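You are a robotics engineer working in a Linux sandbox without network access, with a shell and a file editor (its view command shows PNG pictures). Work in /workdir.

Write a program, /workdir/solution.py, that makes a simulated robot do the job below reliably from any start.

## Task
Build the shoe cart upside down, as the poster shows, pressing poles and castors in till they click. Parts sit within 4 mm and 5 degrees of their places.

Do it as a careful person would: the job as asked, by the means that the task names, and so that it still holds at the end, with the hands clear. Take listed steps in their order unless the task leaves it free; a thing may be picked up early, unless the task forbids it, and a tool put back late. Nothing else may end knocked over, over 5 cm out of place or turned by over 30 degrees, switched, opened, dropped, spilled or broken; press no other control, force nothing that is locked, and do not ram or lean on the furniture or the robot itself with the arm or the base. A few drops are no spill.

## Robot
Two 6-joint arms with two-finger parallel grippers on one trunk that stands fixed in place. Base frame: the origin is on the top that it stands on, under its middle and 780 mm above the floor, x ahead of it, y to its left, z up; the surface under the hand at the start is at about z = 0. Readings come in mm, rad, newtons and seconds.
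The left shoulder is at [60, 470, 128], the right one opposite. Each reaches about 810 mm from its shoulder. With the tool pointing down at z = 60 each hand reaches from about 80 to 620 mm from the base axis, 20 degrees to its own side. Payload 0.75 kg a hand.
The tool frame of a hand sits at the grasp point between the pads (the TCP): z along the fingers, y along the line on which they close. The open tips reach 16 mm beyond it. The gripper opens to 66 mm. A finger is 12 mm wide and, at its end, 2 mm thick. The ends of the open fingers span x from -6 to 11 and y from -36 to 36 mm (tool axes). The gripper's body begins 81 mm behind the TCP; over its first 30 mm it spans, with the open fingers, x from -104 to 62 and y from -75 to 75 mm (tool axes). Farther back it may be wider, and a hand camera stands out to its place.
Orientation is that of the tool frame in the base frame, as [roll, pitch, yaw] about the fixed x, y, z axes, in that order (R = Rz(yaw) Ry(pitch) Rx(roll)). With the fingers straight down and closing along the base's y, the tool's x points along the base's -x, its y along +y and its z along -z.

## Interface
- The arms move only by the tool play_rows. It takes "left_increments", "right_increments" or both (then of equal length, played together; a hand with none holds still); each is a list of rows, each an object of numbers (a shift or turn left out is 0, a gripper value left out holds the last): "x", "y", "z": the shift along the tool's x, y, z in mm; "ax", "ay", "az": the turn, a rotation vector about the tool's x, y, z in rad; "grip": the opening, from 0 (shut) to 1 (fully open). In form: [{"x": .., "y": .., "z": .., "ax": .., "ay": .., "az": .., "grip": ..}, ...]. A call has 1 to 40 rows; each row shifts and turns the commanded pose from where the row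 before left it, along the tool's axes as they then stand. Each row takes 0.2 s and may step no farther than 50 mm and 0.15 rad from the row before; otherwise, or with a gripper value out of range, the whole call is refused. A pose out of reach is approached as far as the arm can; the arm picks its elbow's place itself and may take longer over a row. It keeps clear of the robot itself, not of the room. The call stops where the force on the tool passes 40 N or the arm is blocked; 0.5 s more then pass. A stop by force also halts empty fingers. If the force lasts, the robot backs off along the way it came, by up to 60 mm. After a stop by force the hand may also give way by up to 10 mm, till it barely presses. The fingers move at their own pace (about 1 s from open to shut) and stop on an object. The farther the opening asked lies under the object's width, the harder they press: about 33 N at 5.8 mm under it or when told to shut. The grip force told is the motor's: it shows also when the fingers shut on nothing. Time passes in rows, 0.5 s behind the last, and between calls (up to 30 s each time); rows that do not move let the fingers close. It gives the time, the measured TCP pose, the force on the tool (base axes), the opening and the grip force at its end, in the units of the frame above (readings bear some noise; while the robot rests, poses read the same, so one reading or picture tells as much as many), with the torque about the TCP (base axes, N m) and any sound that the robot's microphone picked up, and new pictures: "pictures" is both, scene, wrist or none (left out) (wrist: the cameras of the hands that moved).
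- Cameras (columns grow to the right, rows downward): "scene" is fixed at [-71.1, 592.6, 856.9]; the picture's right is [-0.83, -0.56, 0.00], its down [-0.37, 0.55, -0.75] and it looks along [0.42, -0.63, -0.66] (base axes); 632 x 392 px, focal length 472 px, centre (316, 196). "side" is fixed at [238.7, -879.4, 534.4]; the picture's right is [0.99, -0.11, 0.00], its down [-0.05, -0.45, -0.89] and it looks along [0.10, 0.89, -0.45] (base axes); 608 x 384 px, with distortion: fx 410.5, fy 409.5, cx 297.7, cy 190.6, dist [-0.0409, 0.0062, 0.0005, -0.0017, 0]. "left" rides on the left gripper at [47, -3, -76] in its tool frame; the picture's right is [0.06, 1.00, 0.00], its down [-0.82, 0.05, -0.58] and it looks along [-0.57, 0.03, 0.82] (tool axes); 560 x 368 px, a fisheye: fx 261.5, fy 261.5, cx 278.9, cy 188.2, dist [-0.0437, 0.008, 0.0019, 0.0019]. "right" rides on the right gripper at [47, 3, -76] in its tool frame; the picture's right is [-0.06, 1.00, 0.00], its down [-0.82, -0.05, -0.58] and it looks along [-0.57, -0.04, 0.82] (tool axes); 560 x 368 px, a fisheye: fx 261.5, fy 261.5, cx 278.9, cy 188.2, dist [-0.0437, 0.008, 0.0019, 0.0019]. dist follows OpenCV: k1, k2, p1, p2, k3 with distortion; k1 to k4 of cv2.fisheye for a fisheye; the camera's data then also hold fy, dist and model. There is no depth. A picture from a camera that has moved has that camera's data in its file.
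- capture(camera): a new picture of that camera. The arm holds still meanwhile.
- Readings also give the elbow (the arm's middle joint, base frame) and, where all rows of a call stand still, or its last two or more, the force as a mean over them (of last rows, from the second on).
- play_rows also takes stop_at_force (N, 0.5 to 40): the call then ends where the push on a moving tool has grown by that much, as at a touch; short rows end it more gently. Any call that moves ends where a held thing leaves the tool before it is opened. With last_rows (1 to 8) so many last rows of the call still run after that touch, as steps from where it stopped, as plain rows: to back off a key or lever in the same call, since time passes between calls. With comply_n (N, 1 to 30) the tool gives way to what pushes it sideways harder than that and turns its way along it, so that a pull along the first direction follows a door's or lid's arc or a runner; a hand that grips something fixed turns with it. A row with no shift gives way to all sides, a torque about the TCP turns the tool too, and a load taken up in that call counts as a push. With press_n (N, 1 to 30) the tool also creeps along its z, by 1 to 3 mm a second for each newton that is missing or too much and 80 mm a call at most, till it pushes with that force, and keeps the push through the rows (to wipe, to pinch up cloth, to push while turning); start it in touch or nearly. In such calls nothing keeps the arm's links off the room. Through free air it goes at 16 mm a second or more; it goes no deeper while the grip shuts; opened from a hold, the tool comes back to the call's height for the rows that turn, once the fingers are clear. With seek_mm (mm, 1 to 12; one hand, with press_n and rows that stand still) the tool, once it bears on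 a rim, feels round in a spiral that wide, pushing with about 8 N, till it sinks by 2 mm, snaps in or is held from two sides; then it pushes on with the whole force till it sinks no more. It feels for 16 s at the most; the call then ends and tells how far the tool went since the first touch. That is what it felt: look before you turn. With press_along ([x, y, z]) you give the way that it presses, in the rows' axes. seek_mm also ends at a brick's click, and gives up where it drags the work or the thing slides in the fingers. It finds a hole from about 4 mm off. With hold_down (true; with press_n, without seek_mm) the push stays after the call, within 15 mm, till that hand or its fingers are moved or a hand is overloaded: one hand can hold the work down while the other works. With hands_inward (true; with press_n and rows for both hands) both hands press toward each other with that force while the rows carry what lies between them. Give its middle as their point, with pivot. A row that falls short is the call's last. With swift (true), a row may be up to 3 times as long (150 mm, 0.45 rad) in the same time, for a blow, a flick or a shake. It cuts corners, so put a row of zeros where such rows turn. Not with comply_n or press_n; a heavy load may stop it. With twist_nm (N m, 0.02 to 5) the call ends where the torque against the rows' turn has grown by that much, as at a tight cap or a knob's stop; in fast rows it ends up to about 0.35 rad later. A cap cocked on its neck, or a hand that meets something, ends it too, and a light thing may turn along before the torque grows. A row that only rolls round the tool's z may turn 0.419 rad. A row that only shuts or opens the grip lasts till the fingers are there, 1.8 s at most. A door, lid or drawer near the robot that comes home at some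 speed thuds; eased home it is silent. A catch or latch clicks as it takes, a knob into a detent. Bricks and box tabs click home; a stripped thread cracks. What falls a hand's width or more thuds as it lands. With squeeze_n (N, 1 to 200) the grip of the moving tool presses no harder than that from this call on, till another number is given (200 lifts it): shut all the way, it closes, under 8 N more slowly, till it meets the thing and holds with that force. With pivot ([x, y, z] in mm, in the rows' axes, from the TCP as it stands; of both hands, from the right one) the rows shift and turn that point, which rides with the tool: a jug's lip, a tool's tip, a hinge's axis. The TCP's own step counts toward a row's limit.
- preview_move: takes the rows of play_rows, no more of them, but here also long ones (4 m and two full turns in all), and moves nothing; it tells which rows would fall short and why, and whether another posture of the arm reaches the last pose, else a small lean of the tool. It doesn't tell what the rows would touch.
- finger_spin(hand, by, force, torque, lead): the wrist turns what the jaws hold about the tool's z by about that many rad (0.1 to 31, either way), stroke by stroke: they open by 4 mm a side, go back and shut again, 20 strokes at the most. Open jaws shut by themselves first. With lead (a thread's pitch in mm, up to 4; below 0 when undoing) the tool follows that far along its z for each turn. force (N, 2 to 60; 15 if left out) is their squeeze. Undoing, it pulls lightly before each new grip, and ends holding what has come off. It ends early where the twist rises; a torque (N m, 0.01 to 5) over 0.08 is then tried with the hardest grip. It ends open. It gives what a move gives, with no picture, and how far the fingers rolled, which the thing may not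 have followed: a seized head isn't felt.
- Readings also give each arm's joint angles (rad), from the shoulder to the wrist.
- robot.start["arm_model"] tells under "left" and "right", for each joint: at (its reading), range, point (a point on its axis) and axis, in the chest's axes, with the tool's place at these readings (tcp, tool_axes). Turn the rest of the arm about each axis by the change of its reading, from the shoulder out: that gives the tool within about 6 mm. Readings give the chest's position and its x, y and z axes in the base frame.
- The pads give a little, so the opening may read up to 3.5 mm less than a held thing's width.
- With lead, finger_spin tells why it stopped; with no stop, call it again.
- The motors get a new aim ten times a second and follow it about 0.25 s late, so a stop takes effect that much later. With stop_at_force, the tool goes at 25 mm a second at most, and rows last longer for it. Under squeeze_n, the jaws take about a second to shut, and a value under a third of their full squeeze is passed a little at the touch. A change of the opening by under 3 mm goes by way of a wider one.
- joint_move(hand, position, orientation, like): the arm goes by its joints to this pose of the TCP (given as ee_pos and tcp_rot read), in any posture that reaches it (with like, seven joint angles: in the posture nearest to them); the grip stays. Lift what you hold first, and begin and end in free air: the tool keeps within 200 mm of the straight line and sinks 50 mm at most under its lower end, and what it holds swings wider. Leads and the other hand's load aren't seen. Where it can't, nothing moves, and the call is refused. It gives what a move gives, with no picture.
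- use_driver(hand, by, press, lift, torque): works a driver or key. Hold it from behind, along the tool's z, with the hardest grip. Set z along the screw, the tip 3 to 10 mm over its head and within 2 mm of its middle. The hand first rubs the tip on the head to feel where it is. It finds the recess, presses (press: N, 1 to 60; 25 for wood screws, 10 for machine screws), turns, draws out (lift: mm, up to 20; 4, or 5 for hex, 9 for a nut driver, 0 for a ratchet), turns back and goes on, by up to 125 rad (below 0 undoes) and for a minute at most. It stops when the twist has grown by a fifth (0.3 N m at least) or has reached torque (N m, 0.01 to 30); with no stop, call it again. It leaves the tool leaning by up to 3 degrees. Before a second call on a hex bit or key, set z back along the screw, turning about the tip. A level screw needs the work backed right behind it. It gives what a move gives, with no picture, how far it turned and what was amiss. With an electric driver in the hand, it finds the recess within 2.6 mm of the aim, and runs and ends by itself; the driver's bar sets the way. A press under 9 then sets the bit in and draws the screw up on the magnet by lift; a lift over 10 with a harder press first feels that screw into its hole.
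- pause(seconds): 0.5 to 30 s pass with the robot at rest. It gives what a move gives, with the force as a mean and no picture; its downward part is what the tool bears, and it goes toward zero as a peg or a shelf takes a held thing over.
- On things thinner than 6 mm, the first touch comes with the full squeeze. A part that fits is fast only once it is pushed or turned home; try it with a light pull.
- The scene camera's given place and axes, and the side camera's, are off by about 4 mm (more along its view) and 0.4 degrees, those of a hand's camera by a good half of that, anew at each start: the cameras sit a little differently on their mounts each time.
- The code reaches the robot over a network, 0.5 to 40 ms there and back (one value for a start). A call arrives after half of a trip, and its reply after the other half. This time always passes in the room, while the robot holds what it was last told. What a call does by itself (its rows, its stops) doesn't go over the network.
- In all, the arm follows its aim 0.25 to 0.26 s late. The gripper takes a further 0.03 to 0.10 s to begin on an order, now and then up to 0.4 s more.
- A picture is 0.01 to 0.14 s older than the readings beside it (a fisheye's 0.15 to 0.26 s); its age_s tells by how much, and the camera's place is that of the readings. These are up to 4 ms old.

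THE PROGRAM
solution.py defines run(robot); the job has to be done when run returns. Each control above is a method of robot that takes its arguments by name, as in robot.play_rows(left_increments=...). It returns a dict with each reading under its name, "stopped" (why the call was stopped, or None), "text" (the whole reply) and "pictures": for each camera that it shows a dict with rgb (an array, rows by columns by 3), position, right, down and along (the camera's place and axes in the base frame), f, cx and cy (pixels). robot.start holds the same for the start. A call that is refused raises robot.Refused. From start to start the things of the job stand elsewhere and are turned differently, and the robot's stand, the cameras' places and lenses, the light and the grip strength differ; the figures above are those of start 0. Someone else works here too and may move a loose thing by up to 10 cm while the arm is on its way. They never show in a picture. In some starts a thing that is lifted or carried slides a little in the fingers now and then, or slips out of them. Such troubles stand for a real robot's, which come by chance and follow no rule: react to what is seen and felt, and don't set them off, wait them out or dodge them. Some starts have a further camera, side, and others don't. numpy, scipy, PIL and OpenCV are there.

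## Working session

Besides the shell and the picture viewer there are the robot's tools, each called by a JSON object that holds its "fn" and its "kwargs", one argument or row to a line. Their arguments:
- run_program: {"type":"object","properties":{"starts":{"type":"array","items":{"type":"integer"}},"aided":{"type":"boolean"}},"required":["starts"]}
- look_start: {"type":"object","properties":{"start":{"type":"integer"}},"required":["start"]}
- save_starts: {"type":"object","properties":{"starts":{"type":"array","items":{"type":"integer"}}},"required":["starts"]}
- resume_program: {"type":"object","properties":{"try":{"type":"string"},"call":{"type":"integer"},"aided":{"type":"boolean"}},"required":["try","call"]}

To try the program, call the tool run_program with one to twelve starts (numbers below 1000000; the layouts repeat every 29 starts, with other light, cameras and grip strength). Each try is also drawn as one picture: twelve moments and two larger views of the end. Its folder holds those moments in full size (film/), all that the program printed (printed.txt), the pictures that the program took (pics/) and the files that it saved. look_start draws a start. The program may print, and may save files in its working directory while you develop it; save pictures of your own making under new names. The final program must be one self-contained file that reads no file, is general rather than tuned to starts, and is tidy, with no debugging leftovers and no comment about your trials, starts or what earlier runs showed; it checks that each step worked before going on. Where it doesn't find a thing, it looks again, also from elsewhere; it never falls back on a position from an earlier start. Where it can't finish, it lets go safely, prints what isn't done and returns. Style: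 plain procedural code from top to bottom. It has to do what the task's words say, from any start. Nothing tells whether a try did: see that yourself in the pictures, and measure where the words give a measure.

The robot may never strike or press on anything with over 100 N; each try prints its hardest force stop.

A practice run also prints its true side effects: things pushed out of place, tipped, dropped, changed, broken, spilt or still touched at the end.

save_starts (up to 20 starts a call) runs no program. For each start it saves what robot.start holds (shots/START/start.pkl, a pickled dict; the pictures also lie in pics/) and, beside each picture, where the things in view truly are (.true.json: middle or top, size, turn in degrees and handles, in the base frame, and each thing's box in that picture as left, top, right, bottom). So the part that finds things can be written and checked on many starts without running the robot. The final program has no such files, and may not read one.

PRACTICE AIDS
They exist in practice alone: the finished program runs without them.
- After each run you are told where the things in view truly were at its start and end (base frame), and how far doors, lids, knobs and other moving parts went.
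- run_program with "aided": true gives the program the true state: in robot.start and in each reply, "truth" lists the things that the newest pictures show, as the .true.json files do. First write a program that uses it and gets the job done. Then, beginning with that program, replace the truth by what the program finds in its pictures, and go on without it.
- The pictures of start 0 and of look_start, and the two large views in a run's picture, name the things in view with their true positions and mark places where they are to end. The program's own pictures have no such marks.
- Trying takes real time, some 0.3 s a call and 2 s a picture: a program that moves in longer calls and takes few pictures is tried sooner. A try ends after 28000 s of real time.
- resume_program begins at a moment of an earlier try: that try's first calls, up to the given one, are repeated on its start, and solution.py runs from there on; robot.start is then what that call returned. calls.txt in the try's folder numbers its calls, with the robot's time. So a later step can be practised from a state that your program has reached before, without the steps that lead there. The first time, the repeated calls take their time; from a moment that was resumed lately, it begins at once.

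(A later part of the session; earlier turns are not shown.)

```bash
cd /workdir; cat src/40_*.py src/50_*.py src/60_*.py
```

```text
# ---------------------------------------------------------------- what stands where

WEIGHT = {"blue shelf": 4, "pole": .6, "sleeve": .1, "castor": .3}  # N
MIDDLE = {"white shelf": 17, "blue shelf": 17, "pole": 154, "sleeve": 17, "castor": 40, "rack": 0}
FIXTURES = [(MAST, np.eye(4))] + [(ARM_BASE, SHOULDER[hand]) for hand in OTHER]


def new_part(kind, pose):
    """A part's pose is given in the frame of what it is on: the table, the cart or a hand."""
    part = Record(kind=kind, on="table", pose=pose, corner=None, inspected=False, misses=0)
    S.parts.append(part)
    return part


def place_of(part):
    if part.on == "table":
        return part.pose
    return (S.white.pose if part.on == "cart" else tool(part.on)) @ part.pose


def middle_of(part):
    return (place_of(part) @ shift(z=MIDDLE[part.kind]))[:3, 3]


def body(part):
    return SHAPES[part.kind], place_of(part)


def hand_bodies(T, gap):
    return [(finger_shape(round(gap)), T), (PALM, T)]


def arm_bodies(hand, q=None):
    q = S.q[hand] if q is None else q
    upper, fore, _ = links(hand, q)
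    return [(UPPER_ARM, upper), (FOREARM, fore)] + hand_bodies(true_pose(hand, q), opening(hand))


def blocks_of(bodies):
    return [moved(T, one) for form, T in bodies for one in form.blocks]


def obstacles(hand=None, but=None):
    """The blocks that an arm has to keep clear of; with no hand named, the arms are left out."""
    bodies = FIXTURES + (arm_bodies(OTHER[hand]) if hand else [])
    bodies += [body(part) for part in S.parts if part is not but
               and (part.on not in OTHER or part.on == OTHER.get(hand))]
    return ROOM + blocks_of(bodies)


def clearance(balls, blocks, far=40):
    """For each set of balls, its least distance from the blocks, told up to far."""
    flat = balls.reshape(-1, 4).T.astype(np.float32)
    least = np.full(flat.shape[1], far, np.float32)
    reach = flat[3] + far
    for T, half, corner in blocks:
        extent = np.abs(T[:3, :3]) @ (half + [corner, corner, 0])
        near = np.flatnonzero(np.abs(flat[1] - np.float32(T[1, 3])) - reach < extent[1])
        for k in (2, 0):
            near = near[np.abs(flat[k, near] - T[k, 3]) - reach[near] < extent[k]]
        if len(near):
            x, y, z = np.abs(T[:3, :3].T @ (flat[:3, near] - T[:3, 3:])) - half[:, None]
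            side = np.hypot(x.clip(0), y.clip(0)) + np.maximum(x, y).clip(None, 0) - corner
            distance = np.hypot(side.clip(0), z.clip(0)) + np.maximum(side, z).clip(None, 0)
            least[near] = np.minimum(least[near], distance - flat[3, near])
    return least.reshape(balls.shape[:-1]).min(-1)


def balls_at(form, T, pad=0):
    centres = apply(T, form.balls[:, :3])
    return np.concatenate([centres, 0 * centres[..., :1] + form.balls[:, 3:] + pad], -1)


def forearm_clearance(hand, q, kind, pose):
    """The room between the forearm and a part that its hand holds at that pose."""
    _, fore, T = links(hand, q)
    return clearance(balls_at(SHAPES[kind], inv(fore) @ T @ pose), FOREARM.blocks)


def arm_clearance(hand, q, gap, blocks, load=None, in_transit=False):
    """The room round an arm at q. Only in transit must fingers and load stay over the clutter."""
    upper, fore, _ = links(hand, q)
    T = true_pose(hand, q)
    clutter = [moved(shift(z=S.clutter_height if in_transit else 18), ROOM[0])] + SIDE_CLUTTER
    bulk = [balls_at(UPPER_ARM, upper, 6), balls_at(FOREARM, fore, 6), balls_at(PALM, T, 6)]
    fine = [balls_at(finger_shape(round(gap)), T)]
    fine += [balls_at(SHAPES[load.kind], T @ load.pose)] if load else []
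    room = np.minimum(clearance(np.concatenate(bulk, -2), blocks + clutter),
                      clearance(np.concatenate(fine, -2), blocks + clutter * in_transit))
    return np.minimum(room, forearm_clearance(hand, q, load.kind, load.pose)) if load else room


# ---------------------------------------------------------------- paths

JOINT_SCALE = np.array([550, 550, 450, 220, 260, 130])  # roughly how far the hand sweeps, mm / rad


def sweep(a, b):
    return norm((a - b) * JOINT_SCALE, axis=-1)


def route(hand, goal, margin):
    """Postures that lead to the goal with the margin kept, or None. Two random trees are grown."""
    blocks, start = obstacles(hand), S.q[hand].copy()

    def room(q):
        return arm_clearance(hand, q, opening(hand), blocks, S.held[hand], True)

    ends = np.array([start, goal])
    room_at_ends = room(ends) - 1.5

    def free_part(a, b):
        """The postures from a toward b that are free, and whether they get there."""
        q = np.linspace(a, b, int(sweep(a, b) / margin) + 2)[1:]
        needed = (room_at_ends + .12 * sweep(q[:, None], ends)).min(1).clip(None, margin)
        count = np.r_[room(q) >= needed, False].argmin()
        return q[:count], count == len(q)

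    def grow(tree, target, length):
        k = sweep(np.array([branch[-1] for branch in tree]), target).argmin()
        root = tree[k][-1]
        share = min(1, length / max(sweep(root, target), 1e-6))
        q, arrived = free_part(root, root + (target - root) * share)
        if len(q):
            tree.append(tree[k] + [q[-1]])
        return len(q) > 0, arrived

    trees, path = ([[start]], [[goal]]), None
    for k in range(900):
        near, far = trees[k % 2], trees[1 - k % 2]
        centre = ends[S.random.integers(2)] if k % 3 else REST
        sample = np.clip(centre + S.random.normal(size=6) * [.4, .4, .4, .8, .6, .8], LOW, HIGH)
        if (k == 0 or grow(near, sample, 220)[0]) and grow(far, near[-1][-1], np.inf)[1]:
            path = trees[0][-1] + trees[1][-1][-2::-1]
            break
    for _ in range(30 if path else 0):
        if len(path) < 3:
            break
        i, j = sorted(S.random.choice(len(path) - 1, 2, replace=False))
        a, b = (path[k] + (path[k + 1] - path[k]) * S.random.random() for k in (i, j))
        if free_part(path[i], path[j + 1])[1]:
            path = path[:i + 1] + path[j + 1:]
        elif free_part(a, b)[1]:
            path = path[:i + 1] + [a, b] + path[j + 1:]
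    return path and path[1:]


# ---------------------------------------------------------------- moving the arms

def read_joints(hand):
    return np.delete(np.array(S.reply[hand + "_joint angles"], float), 2)


def opening(hand):
    return S.reply[hand + "_finger_gap"]


def call(control, **arguments):
    """Use a control of the robot, and keep track of the joints within their backlash."""
    try:
        reply = getattr(S.robot, control)(**arguments)
    except S.robot.Refused as refusal:
        raise Trouble(f"{control} was refused: {refusal}")
    S.reply = {**S.reply, **reply}
    S.clicks += "snap" in reply["text"] or "click" in reply["text"]
    for hand in OTHER:
        q = read_joints(hand)
        S.q[hand] = np.clip(S.q[hand], q - BACKLASH, q + BACKLASH)
    return reply


def take_up(hand):
    """Command the joints to where they are, so that the commanded posture is known."""
    q = read_joints(hand)
    S.command[hand], S.trim[hand] = q + lead(hand, q, 0), np.zeros(6)
    T = read_pose(hand, S.command[hand])
    call("joint_move", hand=hand, position=T[:3, 3].tolist(),
         orientation=Rotation.from_matrix(T[:3, :3]).as_euler("xyz").tolist(),
         like=np.insert(S.command[hand], 2, 0).tolist())


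def drive(hand, commands, pace):
    """Lead the command through the given postures, by about pace mm a row."""
    way = [S.command[hand]]
    for q in commands:
        probe = read_pose(hand, np.linspace(way[-1], q, 9))
        moves = 8 * untwist(inv(probe[:-1]) @ probe[1:])
        count = max(norm(moves[:, :3], axis=1).max() / pace, np.abs(q - way[-1]).max() / .16,
                    norm(moves[:, 3:], axis=1).max() / min(.13, pace / 200))
        way += list(np.linspace(way[-1], q, int(count) + 2)[1:])
    poses = read_pose(hand, np.array(way))
    rows = [dict(zip(("x", "y", "z", "ax", "ay", "az"), row))
            for row in untwist(inv(poses[:-1]) @ poses[1:]).tolist()]
    for first in range(0, len(rows), 40):
        reply = call("play_rows", **{hand + "_increments": rows[first:first + 40]})
        if reply["stopped"]:
            take_up(hand)
            raise Trouble(f"the {hand} arm stopped: {reply['stopped']}")
    S.command[hand] = way[-1]


def follow(hand, path, pace):
    """Take the joints through the postures, leading them by what weight and friction take."""
    commands, last = [], S.q[hand]
    for q in path:
        commands.append(q + lead(hand, q, np.clip((q - last) / .002, -1, 1)) + S.trim[hand])
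        last = q
    drive(hand, commands, pace)


def reach(hand, T):
    q, possible = posture(hand, T)
    if not np.all((q > LOW - .1) & (q < HIGH + .07)):
        raise Trouble(f"out of the {hand} arm's reach")
    return q


def travel(hand, goal):
    """Go to a posture, round all that is in the way."""
    if sweep(S.q[hand], goal) > 8:
        path = route(hand, goal, S.margin) or route(hand, goal, S.margin / 2)
        if not path:
            raise Trouble(f"no way for the {hand} arm")
        S.trim[hand] = np.zeros(6)
        follow(hand, path, 30 if S.held[hand] else 42)


def glide(hand, T, pace=10):
    """Go straight to a tool pose."""
    start = tool(hand)
    count = int(norm(untwist(inv(start) @ T) * [1, 1, 1, 150, 150, 150]) / pace) + 1
    follow(hand, reach(hand, between(start, T, np.arange(1, count + 1) / count)), 1.5 * pace)


def settle(hand, T, onward, tolerance=.7):
    """Come to rest just at T, each joint arriving the way it will go on toward the pose onward."""
    q = reach(hand, T)
    way = np.where(reach(hand, between(T, onward, 3 / norm((onward - T)[:3, 3]))) > q, 1, -1)
    for _ in range(3):
        follow(hand, [q - way * (2 / JOINT_SCALE + 2 * BACKLASH), q], 8)
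        if norm(untwist(inv(T) @ tool(hand)) * [1, 1, 1, 60, 60, 60]) < tolerance:
            break
        S.trim[hand] = np.clip(S.trim[hand] + .9 * (q - S.q[hand]), -.03, .03)


def relax(hand):
    """Command the arm to where it is, so that it neither pushes nor pulls."""
    drive(hand, [S.q[hand] + lead(hand, S.q[hand], 0) + S.trim[hand]], 8)


def set_fingers(hand, gap):
    call("play_rows", **{hand + "_increments": [{"grip": float(np.clip(gap / 66, 0, 1))}]})


def rest(hand):
    travel(hand, REST)


# ---------------------------------------------------------------- pictures

def project(lens, points):
    """Pixels of points that are given in the camera's frame."""
    x, y, z = np.moveaxis(points, -1, 0)
    k = lens.get("dist")
    if lens.get("model") == "fisheye":
        radius = np.hypot(x, y) + 1e-9
        angle = np.arctan2(radius, z)
        scale = angle * np.polyval([*k[::-1], 1], angle * angle) / radius
        u, v = x * scale, y * scale
    else:
        u, v = (np.clip(a / np.maximum(z, 1), -1.3, 1.3) for a in (x, y))
        if k is not None:
            square = u * u + v * v
            scale = np.polyval([k[4], k[1], k[0], 1], square)
            u, v = (u * scale + 2 * k[2] * u * v + k[3] * (square + 2 * u * u),
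                    v * scale + 2 * k[3] * u * v + k[2] * (square + 2 * v * v))
    return np.stack([lens["cx"] + lens["f"] * u, lens["cy"] + lens.get("fy", lens["f"]) * v], -1)


def sample(image, pixels):
    """The image's values between its pixels; 0 outside it."""
    flat = pixels.reshape(-1, 2).astype(np.float32)
    table = np.pad(flat, ((0, 512 - len(flat) % 512), (0, 0))).reshape(-1, 512, 2)
    values = cv2.remap(image, table, None, cv2.INTER_LINEAR).reshape((-1,) + image.shape[2:])
    return values[:len(flat)].reshape(pixels.shape[:-1] + image.shape[2:])


def blur(image, sigma):
    return cv2.GaussianBlur(image, (0, 0), sigma)


def camera_pose(picture):
    u, _, v = np.linalg.svd(np.array([picture[k] for k in ("right", "down", "along")]).T)
    return frame(u @ v, picture["position"])


def silhouette(view, solids, T, grow):
    """Where solids at the camera-frame pose T lie in the picture."""
    mask = np.zeros(view.rgb.shape[:2], np.uint8)
    share = np.linspace(0, 1, 5)[:, None, None]
    for solid in solids:
        points = solid.edges[:, 0] * share + solid.edges[:, 1] * (1 - share)
        pixels = project(view.lens, apply(T, points.reshape(-1, 3)))
        cv2.fillConvexPoly(mask, cv2.convexHull(pixels.round().astype(np.int32)), 1)
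    return cv2.dilate(mask, cv2.getStructuringElement(cv2.MORPH_ELLIPSE, (2 * grow + 1,) * 2)) > 0


def make_view(camera, picture, fingers_masked=True):
    """A picture made ready for fitting, with the camera's pose and the arms that may hide things."""
    rgb = blur(picture["rgb"].astype(np.float32), .7)
    red, green, blue = np.moveaxis(rgb, -1, 0)
    hues = blur(np.dstack([2 * (red - blue), 3 * green - 1.5 * (red + blue)]), .7)
    view = Record(camera=camera, lens=picture, rgb=rgb, features=np.dstack([rgb.mean(2), hues]),
                  tints=np.log(rgb + 8) @ np.float32([[1 / 3, 1, -.5], [1 / 3, 0, 1], [1 / 3, -1, -.5]]),
                  level=blur(rgb.mean(2), 4) + 25, fields={}, usable=np.zeros(red.shape, np.float32),
                  pose=camera_pose(picture), spread=np.array([4, 4, 6, .007, .007, .007]),
                  arms=[b for hand in OTHER if hand != camera for b in arm_bodies(hand)])
    view.usable[3:-3, 3:-3] = 1
    if camera in OTHER:
        view.q, view.pose = S.q[camera].copy(), tool(camera) @ S.mount[camera]
        view.spread = np.array([2, 2, 2, .008, .008, .008])
        rows, columns = np.indices(red.shape)
        view.usable[np.hypot(columns - picture["cx"], rows - picture["cy"]) > 272] = 0
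        fingers = finger_shape(round(opening(camera))).solids[0 if fingers_masked else 2:]
        view.usable[silhouette(view, fingers, inv(S.mount[camera]), 4 if fingers_masked else 12)] = 0
        S.blank[camera] = picture, blur(view.usable, 6)
    dx, dy = (cv2.Sobel(view.features, -1, *d) / 8 / view.level[..., None] for d in ((1, 0), (0, 1)))
    xx, xy, yy = (blur((a * b).sum(2), 1.2) * view.usable for a, b in ((dx, dx), (dx, dy), (dy, dy)))
    view.grain = np.dstack([xx - yy, 2 * xy]) / (xx + yy + .03 ** 2)[..., None]
    return view


def take(*cameras):
    """New views, taken once the arms have come to rest."""
    call("pause", seconds=.5)
    return [make_view(c, call("capture", camera=c)["pictures"][c]) for c in cameras]


def likeness(view, colour):
    """How much each pixel has the colour, from 0 to 1."""
    if colour not in view.fields:
        tints = np.maximum(view.tints - S.white_tint[view.camera], [DARKEST, -9, -9])
        view.fields[colour] = np.exp(-.3 * np.float32(((tints - colour[0]) / colour[1]) ** 2).sum(2) ** 1.5)
    return view.fields[colour]


def edge_field(view, colour, softness):
    """For each pixel the grain of the picture's edges, and the way in which the colour ends."""
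    if (colour, softness) not in view.fields:
        like = blur(likeness(view, colour), 1.2)
        fall = np.dstack([-.35 * cv2.Sobel(like, -1, *d) * view.usable for d in ((1, 0), (0, 1))])
        view.fields[colour, softness] = blur(np.dstack([view.grain, fall]), softness)
    return view.fields[colour, softness]


# ---------------------------------------------------------------- fitting shapes to edges

def hidden(bodies, eye, points):
    """Which of the points have one of the bodies between them and the eye."""
    result = np.zeros(len(points), bool)
    length = norm(points - eye, axis=1)
    rays = (points - eye) / length[:, None]
    for form, T in bodies:
        origin, local = (eye - T[:3, 3]) @ T[:3, :3], rays @ T[:3, :3]
        for solid in form.solids:
            middle = solid.middle - origin
            near = np.flatnonzero(middle @ middle - (local @ middle) ** 2 < solid.radius ** 2)
            if len(near):
                slope = local[near] @ solid.planes[:, :3].T + 1e-9
                depth = -(solid.planes[:, :3] @ origin + solid.planes[:, 3] + .15) / slope
                enter = np.where(slope < 0, depth, 0).max(1)
                leave = np.where(slope > 0, depth, np.inf).min(1)
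                result[near] |= (enter < leave) & (enter < length[near] - 1)
    return result


def contour(form, eye):
    """Points on the shape's edges that face the eye, and the steps along them, anticlockwise."""
    pieces = [form.lines[(unit(eye - form.lines[:, 0]) * form.lines[:, 2]).sum(1) > .12, :2]]
    for solid in form.solids:
        one, two = (((eye - solid.edges[:, 0]) * solid.edges[:, k]).sum(1) > 0 for k in (2, 3))
        ends = solid.edges[(one != two) | (one & two & solid.crease), :2]
        inward = (np.cross(ends[:, 1] - ends[:, 0], eye - ends[:, 0]) * (solid.middle - ends[:, 0])).sum(1)
        pieces.append(np.where(inward[:, None, None] < 0, ends, ends[:, ::-1]))
    a, b = np.vstack(pieces).transpose(1, 0, 2)
    count = np.maximum(1, np.round(norm(b - a, axis=1) / form.step)).astype(int)
    k = np.repeat(np.arange(len(a)), count)
    along = ((b - a) / count[:, None])[k]
    return a[k] + along * (np.arange(len(k)) - (np.cumsum(count) - count)[k] + .5)[:, None], along


def edges(view, camera, bodies, others):
    """The bodies' edge points that the camera sees: in space, in the picture, normals, weights."""
    eye, points, along = camera[:3, 3], [], []
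    for form, T in bodies:
        p, a = contour(form, (eye - T[:3, 3]) @ T[:3, :3])
        points.append(apply(T, p))
        along.append(a @ T[:3, :3].T)
    points, along = np.vstack(points), np.vstack(along)
    local = apply(inv(camera), points)
    pixels = project(view.lens, local)
    tangent = (project(view.lens, local + .02 * along @ camera[:3, :3]) - pixels) * 50
    seen = (sample(view.usable, pixels) > .9) & (local[:, 2] > 5) & (norm(tangent, axis=1) > .2)
    seen[seen] = ~hidden(bodies + others + view.arms, eye, points[seen])
    return (points[seen], pixels[seen], unit(tangent[seen])[:, ::-1] * [-1, 1],
            np.minimum(norm(tangent[seen], axis=1) / 4, 1))


def nearest_edge(view, pixels, normals, span):
    """How far along each normal the picture has an edge, and how clear that is."""
    offsets = steps(-span - 1.5, span + 1.5, .5)
    line = pixels[:, None] + normals[:, None] * offsets[:, None]
    side = normals[:, None, ::-1] * [1, -1]
    values = sum(sample(view.features, line + k * side) for k in (-1, 0, 1)) / 3
    slope = norm(values[:, 4:] - values[:, :-4], axis=2) / 2
    slope *= (sample(view.usable, line[:, 2:-2]) > .9) / (sample(view.level, pixels)[:, None] + 1e-3)
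    before, here, after, offsets = slope[:, :-2], slope[:, 1:-1], slope[:, 2:], offsets[3:-3]
    peak = (here >= before) & (here > after) & (here > .012)
    best = (peak * here / (here + .08) * np.exp(-1.4 * (offsets / span) ** 2)).argmax(1)
    a, b, c, found = (m[np.arange(len(best)), best] for m in (before, here, after, peak))
    offset = offsets[best] + .25 * (a - c) / np.minimum(a - 2 * b + c, -1e-6)
    return found * offset, found * b / (b + .04)


def thing(parts, pivot, spread, pose=None):
    """Parts that move as one in a fit, about the pivot and by about the spread along its axes."""
    move = np.eye(4) if pose is None else pose @ inv(place_of(parts[0]))
    return Record(parts=parts, pose=pivot, spread=np.array(spread, float),
                  bodies=[(SHAPES[p.kind], inv(pivot) @ move @ place_of(p)) for p in parts])


def placed(item, pose):
    return [(form, pose @ T) for form, T in item.bodies]


def bystanders(things):
    """The bodies that are not being fitted, but may hide those that are."""
    fitted = {id(part) for item in things for part in item.parts}
    return [body(part) for part in S.parts if id(part) not in fitted]


def fit(views, things, spans=(6, 4, 3, 2, 2)):
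    """Adjust the cameras and the things together till the things' edges lie on the pictures'.

    Gives the cameras' and the things' new poses, each first part's pose, how much of each thing's
    outline was found (and, by view, found and expected) and the covariance of the adjustments.
    """
    items, n, others = views + things, len(views), bystanders(things)
    spread = np.array([item.spread for item in items])
    x, prior = np.zeros(spread.size), np.eye(spread.size)
    poses, tally = np.array([item.pose for item in items]), np.zeros((n, len(things), 2))
    for span in spans:
        rows, bodies = [], [placed(item, T) for item, T in zip(things, poses[n:])]
        for i, j in np.ndindex(n, len(things)):
            view, rest_of = views[i], sum(bodies[:j] + bodies[j + 1:], others)
            points, pixels, normals, weight = edges(view, poses[i], bodies[j], rest_of)
            offset, clear = nearest_edge(view, pixels, normals, span)
            tally[i, j] = weight @ (clear * np.exp(-offset ** 2 / 2)), weight.sum()
            local = apply(inv(poses[i]), points)
            nudged = project(view.lens, local[:, None] + .01 * np.eye(3)) - pixels[:, None]
            pull = (nudged * normals[:, None]).sum(2) * 100 @ poses[i, :3, :3].T
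            slopes = np.zeros((len(points),) + spread.shape)
            for k, sign in ((i, -1), (n + j, 1)):
                moment = np.cross(points - poses[k, :3, 3], pull)
                slopes[:, k] = sign * np.c_[pull @ poses[k, :3, :3], moment @ poses[k, :3, :3]]
            rows.append(((slopes * spread).reshape(len(points), x.size), offset, weight * clear))
        slopes, offset, weight = (np.concatenate(column) for column in zip(*rows))
        change = 0 * x
        for scale in np.maximum(span / np.array([1, 2, 3.5, 3.5]), .6):
            trust = weight / ((1 + ((offset - slopes @ change) / scale) ** 2) * (1 + span / 4)) ** 2
            information = slopes.T @ (slopes * trust[:, None]) + prior
            change = np.linalg.solve(information, slopes.T @ (trust * offset) - x)
        x, poses = x + change, poses @ twist(change.reshape(-1, 6) * spread)
    found, expected = tally.sum(0).T
    return Record(cameras=poses[:n], poses=poses[n:], tally=tally, effort=x @ x,
                  places=[T @ item.bodies[0][1] for item, T in zip(things, poses[n:])],
                  scores=found / (expected + 3),
                  covariance=inv(information) * np.outer(spread, spread))


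def agreement(views, item, moves, softness=.1, count=100):
    """How well the thing's outline suits edges and colours after each of the given small moves."""
    total, weights = np.zeros(len(moves)), 3
    bodies, others = placed(item, item.pose), bystanders([item])
    for view, colour in product(views, {form.colour: None for form, _ in bodies}):
        own = [b for b in bodies if b[0].colour == colour]
        points, _, normals, weight = edges(view, view.pose, own, bodies + others)
        some = slice(None, None, len(points) // count + 1)
        x, y = normals[some].T
        pixels = project(view.lens, apply(inv(view.pose) @ moves, points[some]))
        field = sample(edge_field(view, colour, softness), pixels)
        expected = np.c_[x * x - y * y, 2 * x * y, x, y] * weight[some, None] * some.step
        total += field.reshape(len(moves), -1) @ expected.ravel()
        weights += weight.sum()
    return total / weights


def about(pivot, offsets):
    """Moves by the given shifts and turns in the pivot's frame."""
    return pivot @ twist(offsets) @ inv(pivot)


def aligned(view, item, span):
    """The view with its hand turned at the wrist, by up to span, so that it best suits the thing."""
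    turns = grid([0], [0], [0], *[steps(-span, span, .011)] * 2, steps(-span, span, .02))
    wrist = backed(view.pose @ inv(S.mount[view.camera]), HAND_LENGTH)
    moves = about(frame(view.pose[:3, :3], wrist[:3, 3]), turns[norm(turns, axis=1) <= span])
    best = moves[agreement([view], item, moves, 2.5).argmax()]
    return Record(**{**vars(view), "pose": inv(best) @ view.pose})


def search(views, item, company=(), seeds=3):
    """The best fit of a thing that may lie off by its whole spread, along with other things."""
    offsets = np.zeros((1, 6))
    for scale, softness in ((1, 2.5), (.35, 1.2), (.12, .1)):
        parents = offsets[np.arange(1000) % len(offsets)]
        tries = np.vstack([offsets, parents + S.random.normal(size=(1000, 6)) * item.spread * scale])
        merit = agreement(views, item, about(item.pose, tries), softness)
        merit -= .002 * ((tries / item.spread) ** 2).sum(1)
        offsets = []
        while len(offsets) < 12 and merit.max() > -np.inf:
            offsets.append(tries[merit.argmax()])
            merit[norm((tries - offsets[-1]) / item.spread, axis=1) < scale + .2] = -np.inf
        offsets = np.array(offsets)
    starts = [item] + [Record(**{**vars(item), "pose": item.pose @ twist(x)}) for x in offsets[:seeds]]
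    return max((fit(views, [start, *company]) for start in starts), key=lambda f: f.scores.sum())


# ---------------------------------------------------------------- choosing where to look from

def look_at(hand, point, distance, elevations=(50, 90), unlike=(), show=None, novelty=None):
    """Bring a hand's camera to where it sees the point, from another side than the given eyes."""
    n, draw = 5000, S.random.uniform
    show = point + grid(*[(-20, 20)] * 3) if show is None else show
    lengths = distance * draw(.85, 1.5, n)
    T = (at(point) @ rz(draw(-np.pi, np.pi, n)) @ ry(np.pi / 2 + draw(*elevations, n) * DEG)
         @ shift(z=-lengths) @ rz(draw(-np.pi, np.pi, n)) @ rx(draw(-12, 12, n) * DEG)
         @ ry(draw(12, 50, n) * DEG) @ at(-S.mount[hand][:3, 3]))
    q, possible = posture(hand, T)
    q, cameras, lengths = q[possible], T[possible] @ S.mount[hand], lengths[possible]
    eyes, (lens, usable) = cameras[:, :3, 3], S.blank[hand]
    cost = 2.5 * lengths / distance + .5 * strain(q) + sweep(q, S.q[hand]) / 900
    cost += 6 * (1 - sample(usable, project(lens, apply(inv(cameras), show))).mean(1))
    cost += novelty(q) if novelty else 0
    for eye in unlike:
        cost += 3 * (unit(eyes - point) @ unit(eye - point)) ** 2
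    best, blocks = [], obstacles(hand)
    for some in np.array_split(cost.argsort(), 5):
        if len(best) < 25 and len(some):
            room = arm_clearance(hand, q[some], opening(hand), blocks, S.held[hand], True)
            best = [*best, *some[room > S.margin]][:25]
    screens = FIXTURES + arm_bodies(OTHER[hand])
    screens += [body(p) for p in S.parts if norm(middle_of(p) - point) > 30]
    probes = point + 11 * np.vstack([np.eye(3)[:2], -np.eye(3)[:2], [0, 0, 0]])
    best.sort(key=lambda k: cost[k] + 3 * hidden(screens, eyes[k], probes).mean())
    for k in best[:3]:
        try:
            travel(hand, q[k])
            return take(hand)[0]
        except Trouble as trouble:
            print("looking from elsewhere:", trouble)
    return None
```

```bash
cd /workdir; cat src/70_*.py src/75_*.py src/78_*.py
```

```text
# ---------------------------------------------------------------- finding things by colour

# How each kind looks from above as it lies: heights, half length, half width, free margin.
FOOTPRINT = {"white shelf": ((24,), 180, 115, 15), "blue shelf": ((24,), 180, 115, 15),
             "pole": ((10, 28), 130, 7, 12), "sleeve": ((14, 25, 36), 11, 11, 14),
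             "castor": ((26, 44, 62), 18, 18, 18)}
CELL = 3
TABLE_X, TABLE_Y = steps(21, 750, CELL), steps(-621, 621, CELL)


def open_area(view):
    """The picture's parts that show neither an arm nor its rim."""
    if "open" not in view.fields:
        masks = [silhouette(view, form.solids, inv(view.pose) @ T, 2) for form, T in view.arms]
        view.fields["open"] = view.usable * ~np.any(masks, 0)
    return view.fields["open"]


def tints_at(view, points):
    pixels = project(view.lens, apply(inv(view.pose), points))
    return sample(view.tints, pixels)[sample(open_area(view), pixels) > .9]


def colour_at(view, colour, points):
    pixels = project(view.lens, apply(inv(view.pose), points))
    return sample(likeness(view, colour) * open_area(view), pixels)


def guess_white(view):
    """Tell from the table's wood how white will look to this camera."""
    tints = tints_at(view, grid(TABLE_X[30:-10:4], TABLE_Y[::4], [0]))
    wood = tints[tints[:, 1] >= np.percentile(tints[:, 1], 60)]
    S.white_tint[view.camera] = np.median(wood, 0) - WOOD[0]


def learn_white(views):
    """Note how the white shelf looks in one camera's views."""
    deck = apply(S.white.pose, grid(steps(-140, 140, 20), steps(-80, 40, 20), [20]))
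    S.white_tint[views[0].camera] = np.median(np.vstack([tints_at(v, deck) for v in views]), 0)


def colour_plan(colour, views, height):
    """How much the level at that height has the colour, seen from above."""
    points = grid(TABLE_X, TABLE_Y, [height]).reshape(len(TABLE_X), len(TABLE_Y), 3)
    total, weights = 3e-10, 1e-9
    for view in views:
        pixels = project(view.lens, apply(inv(view.pose), points))
        rays = points - view.pose[:3, 3]
        sharpness = view.lens["f"] * rays[..., 2] / (rays ** 2).sum(2)
        weight = sample(open_area(view), pixels) * sharpness ** 4
        total, weights = total + weight * sample(likeness(view, colour), pixels), weights + weight
    return np.float32(total / weights)


def spots(kind, views, count, known=()):
    """Places, with a heading, where the table has a patch like that kind, off the known blocks."""
    heights, length, width, margin = FOOTPRINT[kind]
    cells, count_out = grid(TABLE_X, TABLE_Y, [24]), int((np.hypot(length, width) + margin) / CELL)
    side = CELL * steps(-count_out, count_out, 1)
    plans = [colour_plan(SHAPES[kind].colour, views, height) for height in heights]
    response, best = np.zeros(len(cells)), np.zeros((len(cells), 2))
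    for yaw in steps(-90, 88, 2) * DEG if length > width else [0]:
        x, y, _ = np.abs(apply(rz(-yaw), grid(side, side, [0]))).T.reshape(3, len(side), -1)
        out = np.maximum(x - length, y - width) if length > width else np.hypot(x, y) - width
        inside, around = out <= 0, (out > margin / 3) & (out < margin)
        kernel = inside / inside.sum() - around / around.sum()
        for height, plan in zip(heights, plans):
            here = cv2.filter2D(plan, -1, kernel, borderType=cv2.BORDER_CONSTANT).ravel()
            best[here > response], response = (height, yaw), np.maximum(here, response)
    cells[:, 2], result = best[:, 0], []
    response[clearance(np.c_[cells, 0 * response][:, None], known) < 5] = 0
    while len(result) < count and response.max() > .12:
        result.append(at(cells[response.argmax()]) @ rz(best[response.argmax(), 1]))
        x, y, _ = np.abs(apply(inv(result[-1]), cells)).T
        response[(x < length + margin) & (y < width + margin)] = 0
    return result


def held_still(view):
    return Record(**{**vars(view), "spread": view.spread / 50})


def find_shelf(shelf, views):
    """Find a shelf on the table. It is level, unless it would then run into the other one."""
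    other, fits = blocks_of([body(S.blue if shelf is S.white else S.white)]), []
    for spot in spots(shelf.kind, views, 2):
        pose = raised(spot, -spot[2, 3])
        found = search(views, thing([shelf], pose, (8, 8, .5, .002, .002, .03), pose))
        if shelf is S.blue and clearance(balls_at(SHAPES[shelf.kind], found.places[0]), other) < -8:
            pose = raised(found.places[0], 14)
            found = search(views, thing([shelf], pose, (8, 8, 3, .08, .04, .03), pose))
        fits.append(found)
    best = max(fits, key=lambda f: f.tally[..., 0].sum(), default=None)
    if not best or best.scores[0] < .35:
        return False
    shelf.pose = best.places[0]
    return True


def with_pose(view, pose):
    return Record(**{**vars(view), "pose": pose})


def lone(part, form, pose, spread=(6, .2)):
    """A shape at a pose that stands for the part in a fit."""
    return Record(parts=[part], pose=pose, spread=np.repeat(spread, 3), bodies=[(form, np.eye(4))])


def find_drum(part, spot, views):
    """The best fits of a small part's main cylinder near the spot, whichever way it points."""
    drum, guesses = DRUMS[part.kind][0], []
    shifts = grid(steps(-16, 16, 2), steps(-16, 16, 2), (-12, 0, 12))
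    tilts = (0, 1), (90, 10), (18, 6), (36, 12), (54, 16), (72, 18)
    for tilt, count in tilts[:2] if (part.kind, part.on) == ("sleeve", "table") else tilts:
        for yaw in np.arange(count) * (180 if tilt == 90 else 360) / count:
            item = lone(part, drum, at(spot) @ rz(yaw * DEG) @ ry(tilt * DEG))
            merit, offsets = 0, []
            for view in views:
                moves = shifts @ view.pose[:3, :3].T
                suits = agreement([view], item, at(moves), 1.8, 60) - (norm(moves, axis=1) / 90) ** 2
                merit, offsets = merit + suits.max(), offsets + [moves[suits.argmax()]]
            guesses.append((merit, item.pose, np.array(offsets)))
    fits = []
    for _, pose, offsets in sorted(guesses, key=lambda g: -g[0])[:4]:
        rays = [unit(spot + offset - view.pose[:3, 3]) for offset, view in zip(offsets, views)]
        across = np.array([np.eye(3) - .85 * np.outer(ray, ray) for ray in rays])
        common = np.linalg.solve(across.sum(0), np.einsum("nij,nj->i", across, offsets))
        shifted = [with_pose(view, at(a @ (common - offset)) @ view.pose)
                   for view, a, offset in zip(views, across, offsets)]
        fits.append(judged(shifted, lone(part, drum, at(common) @ pose), (5, 4, 3)))
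    return sorted(fits, key=lambda f: -f.merit)


def coverage(views, form, pose):
    """How much of its colour a shape covers, less what it covers of others, per view in cm^2."""
    total = 0
    for view in views:
        local = inv(view.pose) @ pose
        if ("cover", form.colour) not in view.fields:
            like = likeness(view, form.colour)
            view.fields["cover", form.colour] = np.clip(5 * like - 1, -1, 1) * open_area(view)
        inside = silhouette(view, form.solids[:3], local, 0)
        pixel = norm(apply(local, [form.solids[0].middle])) / view.lens["f"]
        total += view.fields["cover", form.colour][inside].sum() * pixel ** 2
    return total / 100 / len(views)


def judged(views, item, spans=(5, 4, 3, 2, 2)):
    """A fit of one thing, with the adjusted views and a merit that counts edges and colour."""
    found = fit(views, [item], spans)
    found.views = [with_pose(view, T) for view, T in zip(views, found.cameras)]
    suits = agreement(found.views, with_pose(item, found.poses[0]), np.eye(4)[None])[0]
    found.merit = (found.scores[0] + suits) / 2
    return found


def loose(part, pose, slack=6, turn=.15):
    """A part that may lie off the pose every way."""
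    spread = {"pole": (slack, slack, 2 * slack, turn / 3, turn / 3, 1e-4),
              "sleeve": (slack, slack, slack, turn, turn, 1e-4)}.get(part.kind, np.repeat([slack, turn], 3))
    return thing([part], pose @ shift(z=MIDDLE[part.kind]), spread, pose)


def recognise(part, spot, views):
    """The best fit of a small part however it lies near the spot, and its lead over other poses."""
    form, inside, fits = SHAPES[part.kind], DRUMS[part.kind][1], []
    for drum in find_drum(part, spot, views)[:2]:
        turns = grid((0, 180), steps(0, 345, 15)) * DEG if part.kind == "castor" else np.zeros((1, 2))
        poses = drum.poses[0] @ rx(turns[:, 0]) @ rz(turns[:, 1]) @ inv(inside)
        suits = np.array([coverage(drum.views, form, T) - 9 * (T[2, 3] < -10) for T in poses])
        fits += [judged(drum.views, loose(part, T)) for T in poses[(-suits).argsort()[:8]]]
    outline = np.array([f.tally[..., 1].sum() + 1 for f in fits])
    ranks = np.array([(f.merit - .4) * length / outline.mean() + coverage(f.views, form, f.places[0]) / 20
                      for f, length in zip(fits, outline)])
    best = fits[ranks.argmax()]
    unlike = [norm(untwist(inv(best.places[0]) @ f.places[0])[3:]) > 25 * DEG for f in fits]
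    best.lead = ranks.max() - ranks[unlike].max(initial=0) if part.kind == "castor" else 1
    return best


def find_pole(pole, spot, views):
    """The best fit of a pole that lies at the spot. Its tip is at the darker end."""
    tip = grid([0], [0], steps(265, 305, 5))
    pose = max((spot @ ry(way * 90 * DEG) @ shift(z=-130) for way in (1, -1)), key=lambda T: sum(
        colour_at(view, BLACK, apply(T, tip)).sum() for view in views))
    spread = (3, 3, 10, .015, .015, 1e-4)
    found = search(views, thing([pole], pose @ shift(z=154), spread, pose))
    found = judged(views, thing([pole], found.poses[0], spread, found.places[0]))
    found.lead = 1
    return found


# ---------------------------------------------------------------- calibration

def measure_mount(hand):
    """Find where the hand's camera really sits, from how it sees the open fingers."""
    view = make_view(hand, S.reply["pictures"][hand], fingers_masked=False)
    guess_white(view)
    tips = []
    for x, y in ((0, 0), (2, 0), (-2, 0), (0, 2), (0, -2)):
        fingers = Record(parts=[], pose=tool(hand) @ shift(x, y), spread=np.repeat([1.5, 1e-4], 3),
                         bodies=[(finger_shape(round(opening(hand))), np.eye(4))])
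        tips.append(fit([held_still(view)], [fingers], (5, 4, 3, 2, 2)))
    best = max(tips, key=lambda f: f.scores[0])
    S.mount[hand] = inv(best.poses[0]) @ best.cameras[0]


def sightings_in(view, doubt):
    """The shelves' poses as a hand's camera sees them, and how to weigh errors of these."""
    view.pose = true_pose(view.camera, view.q) @ S.mount[view.camera]
    both = thing([S.white, S.blue], S.white.pose, np.full(6, 1e-4))
    free = Record(**{**vars(aligned(view, both, doubt)), "spread": np.repeat([10, .05], 3)})
    free.pose, result = fit([free], [both], (10, 8, 6, 4)).cameras[0], []
    for shelf in both.parts:
        found = fit([held_still(free)], [thing([shelf], shelf.pose, np.repeat([10, .04], 3))])
        if found.scores[0] > .55 and found.tally[0, 0, 0] > 35:
            covariance = 6 * found.covariance[6:, 6:] + np.diag(np.repeat([1.3, .004], 3) ** 2)
            result.append(Record(view=view, shelf=shelf, seen=inv(found.cameras[0]) @ found.places[0],
                                 weights=np.linalg.cholesky(inv(covariance)).T))
    return result


def solve_arms(sightings, guesses):
    """The arms' errors and the shelves' poses that best explain the sightings."""
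    shelves = [S.white, S.blue]
    corners = np.c_[SOCKETS, np.zeros(4)]
    spread = np.r_[ERROR_SPREAD, ERROR_SPREAD, np.tile([7, 7, 15, .1, .1, .02], 2)]
    joints = np.array([s.view.q for s in sightings])
    left = np.array([s.view.camera == "left" for s in sightings])[:, None, None]
    which = [int(s.shelf is S.blue) for s in sightings]
    seen, weights = (np.array([vars(s)[k] for s in sightings]) for k in ("seen", "weights"))

    def unpack(x):
        x = x * spread
        return dict(left=x[:18], right=x[18:36]), np.array(guesses) @ twist(x[36:].reshape(2, 6))

    def misfit(x):
        errors, poses = unpack(x)
        cameras = np.where(left, *[true_pose(h, joints, errors[h]) @ S.mount[h] for h in OTHER])
        off = np.einsum("nij,nj->ni", weights, untwist(inv(cameras @ seen) @ poses[which]))
        off /= (1 + (off ** 2).sum(1, keepdims=True) / 30) ** .35
        heights = np.sort(apply(poses, corners)[..., 2], axis=1)
        heights[:, 2:] /= (1 + heights[:, 2:] ** 2) ** .45  # one side may rest on something
        return np.r_[x, off.ravel(), heights.ravel()]

    S.errors, poses = unpack(least_squares(misfit, 0 * spread, max_nfev=12).x)
    for shelf, pose in zip(shelves, poses):
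        shelf.pose = pose


def find_shelves():
    """Find both shelves roughly in the fixed camera's picture, with the arms out of its way."""
    table = grid(steps(150, 600, 50), steps(-150, 450, 50), [20])
    for camera in [c for c in ("scene", "side", "scene") if c in S.cameras]:
        eye = np.array(S.robot.start["pictures"][camera]["position"])
        for hand in OTHER:
            asides = REST + grid(steps(-1.5, 0, .3), (-.5, 0, .4), [0], [0], [0], [0])
            asides = asides[arm_clearance(hand, asides, 66, obstacles(hand), None, True) > S.margin]
            travel(hand, min(asides, key=lambda q: hidden(arm_bodies(hand, q), eye, table).mean()
                             + sweep(q, S.q[hand]) / 20000))
        view = take(camera)[0]
        guess_white(view)
        if all(find_shelf(shelf, [held_still(view)]) for shelf in (S.white, S.blue, S.white)):
            learn_white([view])
            return
    raise Trouble("the shelves were not found")


def calibrate():
    """Let each arm look at the shelves from many postures, to learn how its readings err."""
    guesses, views, sightings = [S.white.pose, S.blue.pose], {hand: [] for hand in OTHER}, []
    bosses = np.vstack([apply(T, np.c_[SOCKETS, np.full(4, SHELF_TOP)]) for T in guesses])
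    for hand, share in (("left", .5), ("right", .15)):
        point, tried = middle_of(S.white) * (1 - share) + middle_of(S.blue) * share, []

        def novelty(q):
            apart = [norm((q - p) * [1, 1, 1, 1, 1.5, .6], axis=1) for p in tried]
            return -2.5 * np.min(apart, 0).clip(0, 1.5) if tried else 0

        while len(views[hand]) < 6 and len(tried) < 12:
            known = len(views[hand]) >= 2
            S.margin = 26 if known else 38
            view = look_at(hand, point, 330, (25, 85) if known else (50, 80),
                           show=bosses[:8 if hand == "left" else 4], novelty=novelty)
            tried.append(S.q[hand])
            found = sightings_in(view, .09 if known else .15) if view else []
            if found:
                views[hand].append(view)
                sightings += found
                solve_arms(sightings, guesses)
        if len(views[hand]) < 4:
            raise Trouble(f"the {hand} arm could not be calibrated")
        rest(hand)
    solve_arms([s for hand in OTHER for v in views[hand] for s in sightings_in(v, .03)], guesses)
    for hand in OTHER:
        learn_white(views[hand])
    S.margin = 18


# ---------------------------------------------------------------- searching the table

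# Where the hands look for parts: beside the shelves first, then over the rest of the table.
FIRST_LOOKS = [("right", x, y) for x, y in ((190, -100), (400, -100), (610, -100),
                                            (610, -310), (400, -310), (190, -310))]
MORE_LOOKS = [("left", 610, 110), ("left", 400, 110), ("left", 170, 110), ("left", 200, 310),
              ("left", 400, 310), ("left", 600, 300), ("right", 550, -500), ("right", 330, -500)]


def of_kind(kind, on=None):
    return [part for part in S.parts if part.kind == kind and on in (None, part.on)]


def forget(part):
    S.parts = [p for p in S.parts if p is not part]


def best_views(views, point):
    """Up to three views that show what is round the point well."""
    def quality(view):
        local = apply(inv(view.pose), point + grid(*[(-18, 18)] * 3))
        return sample(open_area(view), project(view.lens, local)).mean() ** 2 / norm(local.mean(0))

    return sorted((v for v in views if quality(v) > .001), key=quality, reverse=True)[:3]


def close_look(point, eyes=()):
    """A view from near by, with whichever hand is free and gets there."""
    hands = sorted(OTHER, key=lambda hand: norm(SHOULDER[hand][:3, 3] - point))
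    views = (look_at(hand, point, 150, (40, 90), eyes) for hand in hands if not S.held[hand])
    return next((view for view in views if view), None)


def known_blocks(but=None):
    bodies = [body(p) for p in S.parts if p.kind != "rack" and p is not but]
    return blocks_of(FIXTURES + bodies) + ROOM[1:2]


def inspect(part):
    """Look at a small part from several sides till its pose is sure. Gives the fit, or None."""
    point, views, found = (part.pose @ DRUMS[part.kind][1])[:3, 3], [], None
    for _ in range(4):
        view = close_look(point, [v.pose[:3, 3] for v in views])
        views += [view] if view else []
        if len(views) >= 2 or (views and not view):
            near = [T[:3, 3] for T in spots(part.kind, views, 3, known_blocks(part))
                    if 8 < norm(T[:3, 3] - point) < 50]
            found = max((recognise(part, p, views) for p in [point] + near[:1]), key=lambda f: f.merit)
            if found.merit < .45 or (found.merit > .65 and found.lead > .04) or not view:
                break
    return found if found and found.merit > .55 else None


def is_free(part):
    """Whether the part's middle lies outside all other things that are known."""
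    return clearance(np.r_[middle_of(part), 0][None], known_blocks(part)) > 4


def add_found(kind, views):
    """Note the parts of a kind that the views show and that are not known yet."""
    part, finds = Record(kind=kind, on="table", pose=np.eye(4)), []
    for spot in spots(kind, views, 7 - len(of_kind(kind)), known_blocks()):
        near = best_views(views, spot[:3, 3])
        if near:
            finds.append(find_pole(part, spot, views) if kind == "pole"
                         else recognise(part, spot[:3, 3], near))
    for found in sorted(finds, key=lambda f: -f.merit):
        part.pose = found.places[0]
        if len(of_kind(kind)) < 4 and found.merit > .42 and is_free(part):
            doubtful = kind != "pole" and (found.merit < .7 or len(found.views) < 2)
            found = inspect(part) if doubtful else found
            part.pose = found.places[0] if found else part.pose
            if found and found.merit > .55 and is_free(part):
                new_part(kind, part.pose).inspected = doubtful


def add_rack(views):
    poles = np.array([pole.pose @ shift(z=154) for pole in of_kind("pole")])
    x, y, _ = poles[:, :3, 2].mean(0)
    rack = new_part("rack", at(np.r_[poles[:, :2, 3].mean(0), 28]) @ rz(np.arctan2(y, x)))
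    found = search(views, thing([rack], rack.pose, (4, 3, .5, .001, .001, .01)))
    if found.scores[0] > .25:
        rack.pose = found.places[0]


def survey(kinds, near=None):
    """Search the table till four parts of each kind are known, beginning near the given point."""
    looks, views = FIRST_LOOKS + MORE_LOOKS, []
    if near is not None:
        looks = sorted(looks, key=lambda look: norm(look[1:] - near[:2]))
        looks.insert(0, ("left" if near[1] > 60 else "right", *near[:2]))
    for k, (hand, x, y) in enumerate(looks):
        point = np.array([x, y, 15.])
        view = look_at(hand, point, 250, (50, 90), show=point + grid(*[(-100, 0, 100)] * 2, [0]))
        views += [view] if view else []
        if view and (near is not None or k + 1 >= len(FIRST_LOOKS)):
            for kind in [kind for kind in kinds if len(of_kind(kind)) < 4]:
                add_found(kind, views)
                if len(of_kind("pole", "table")) == 4 and not of_kind("rack"):
                    add_rack(views)
            if all(len(of_kind(kind)) == 4 for kind in kinds):
                break
```

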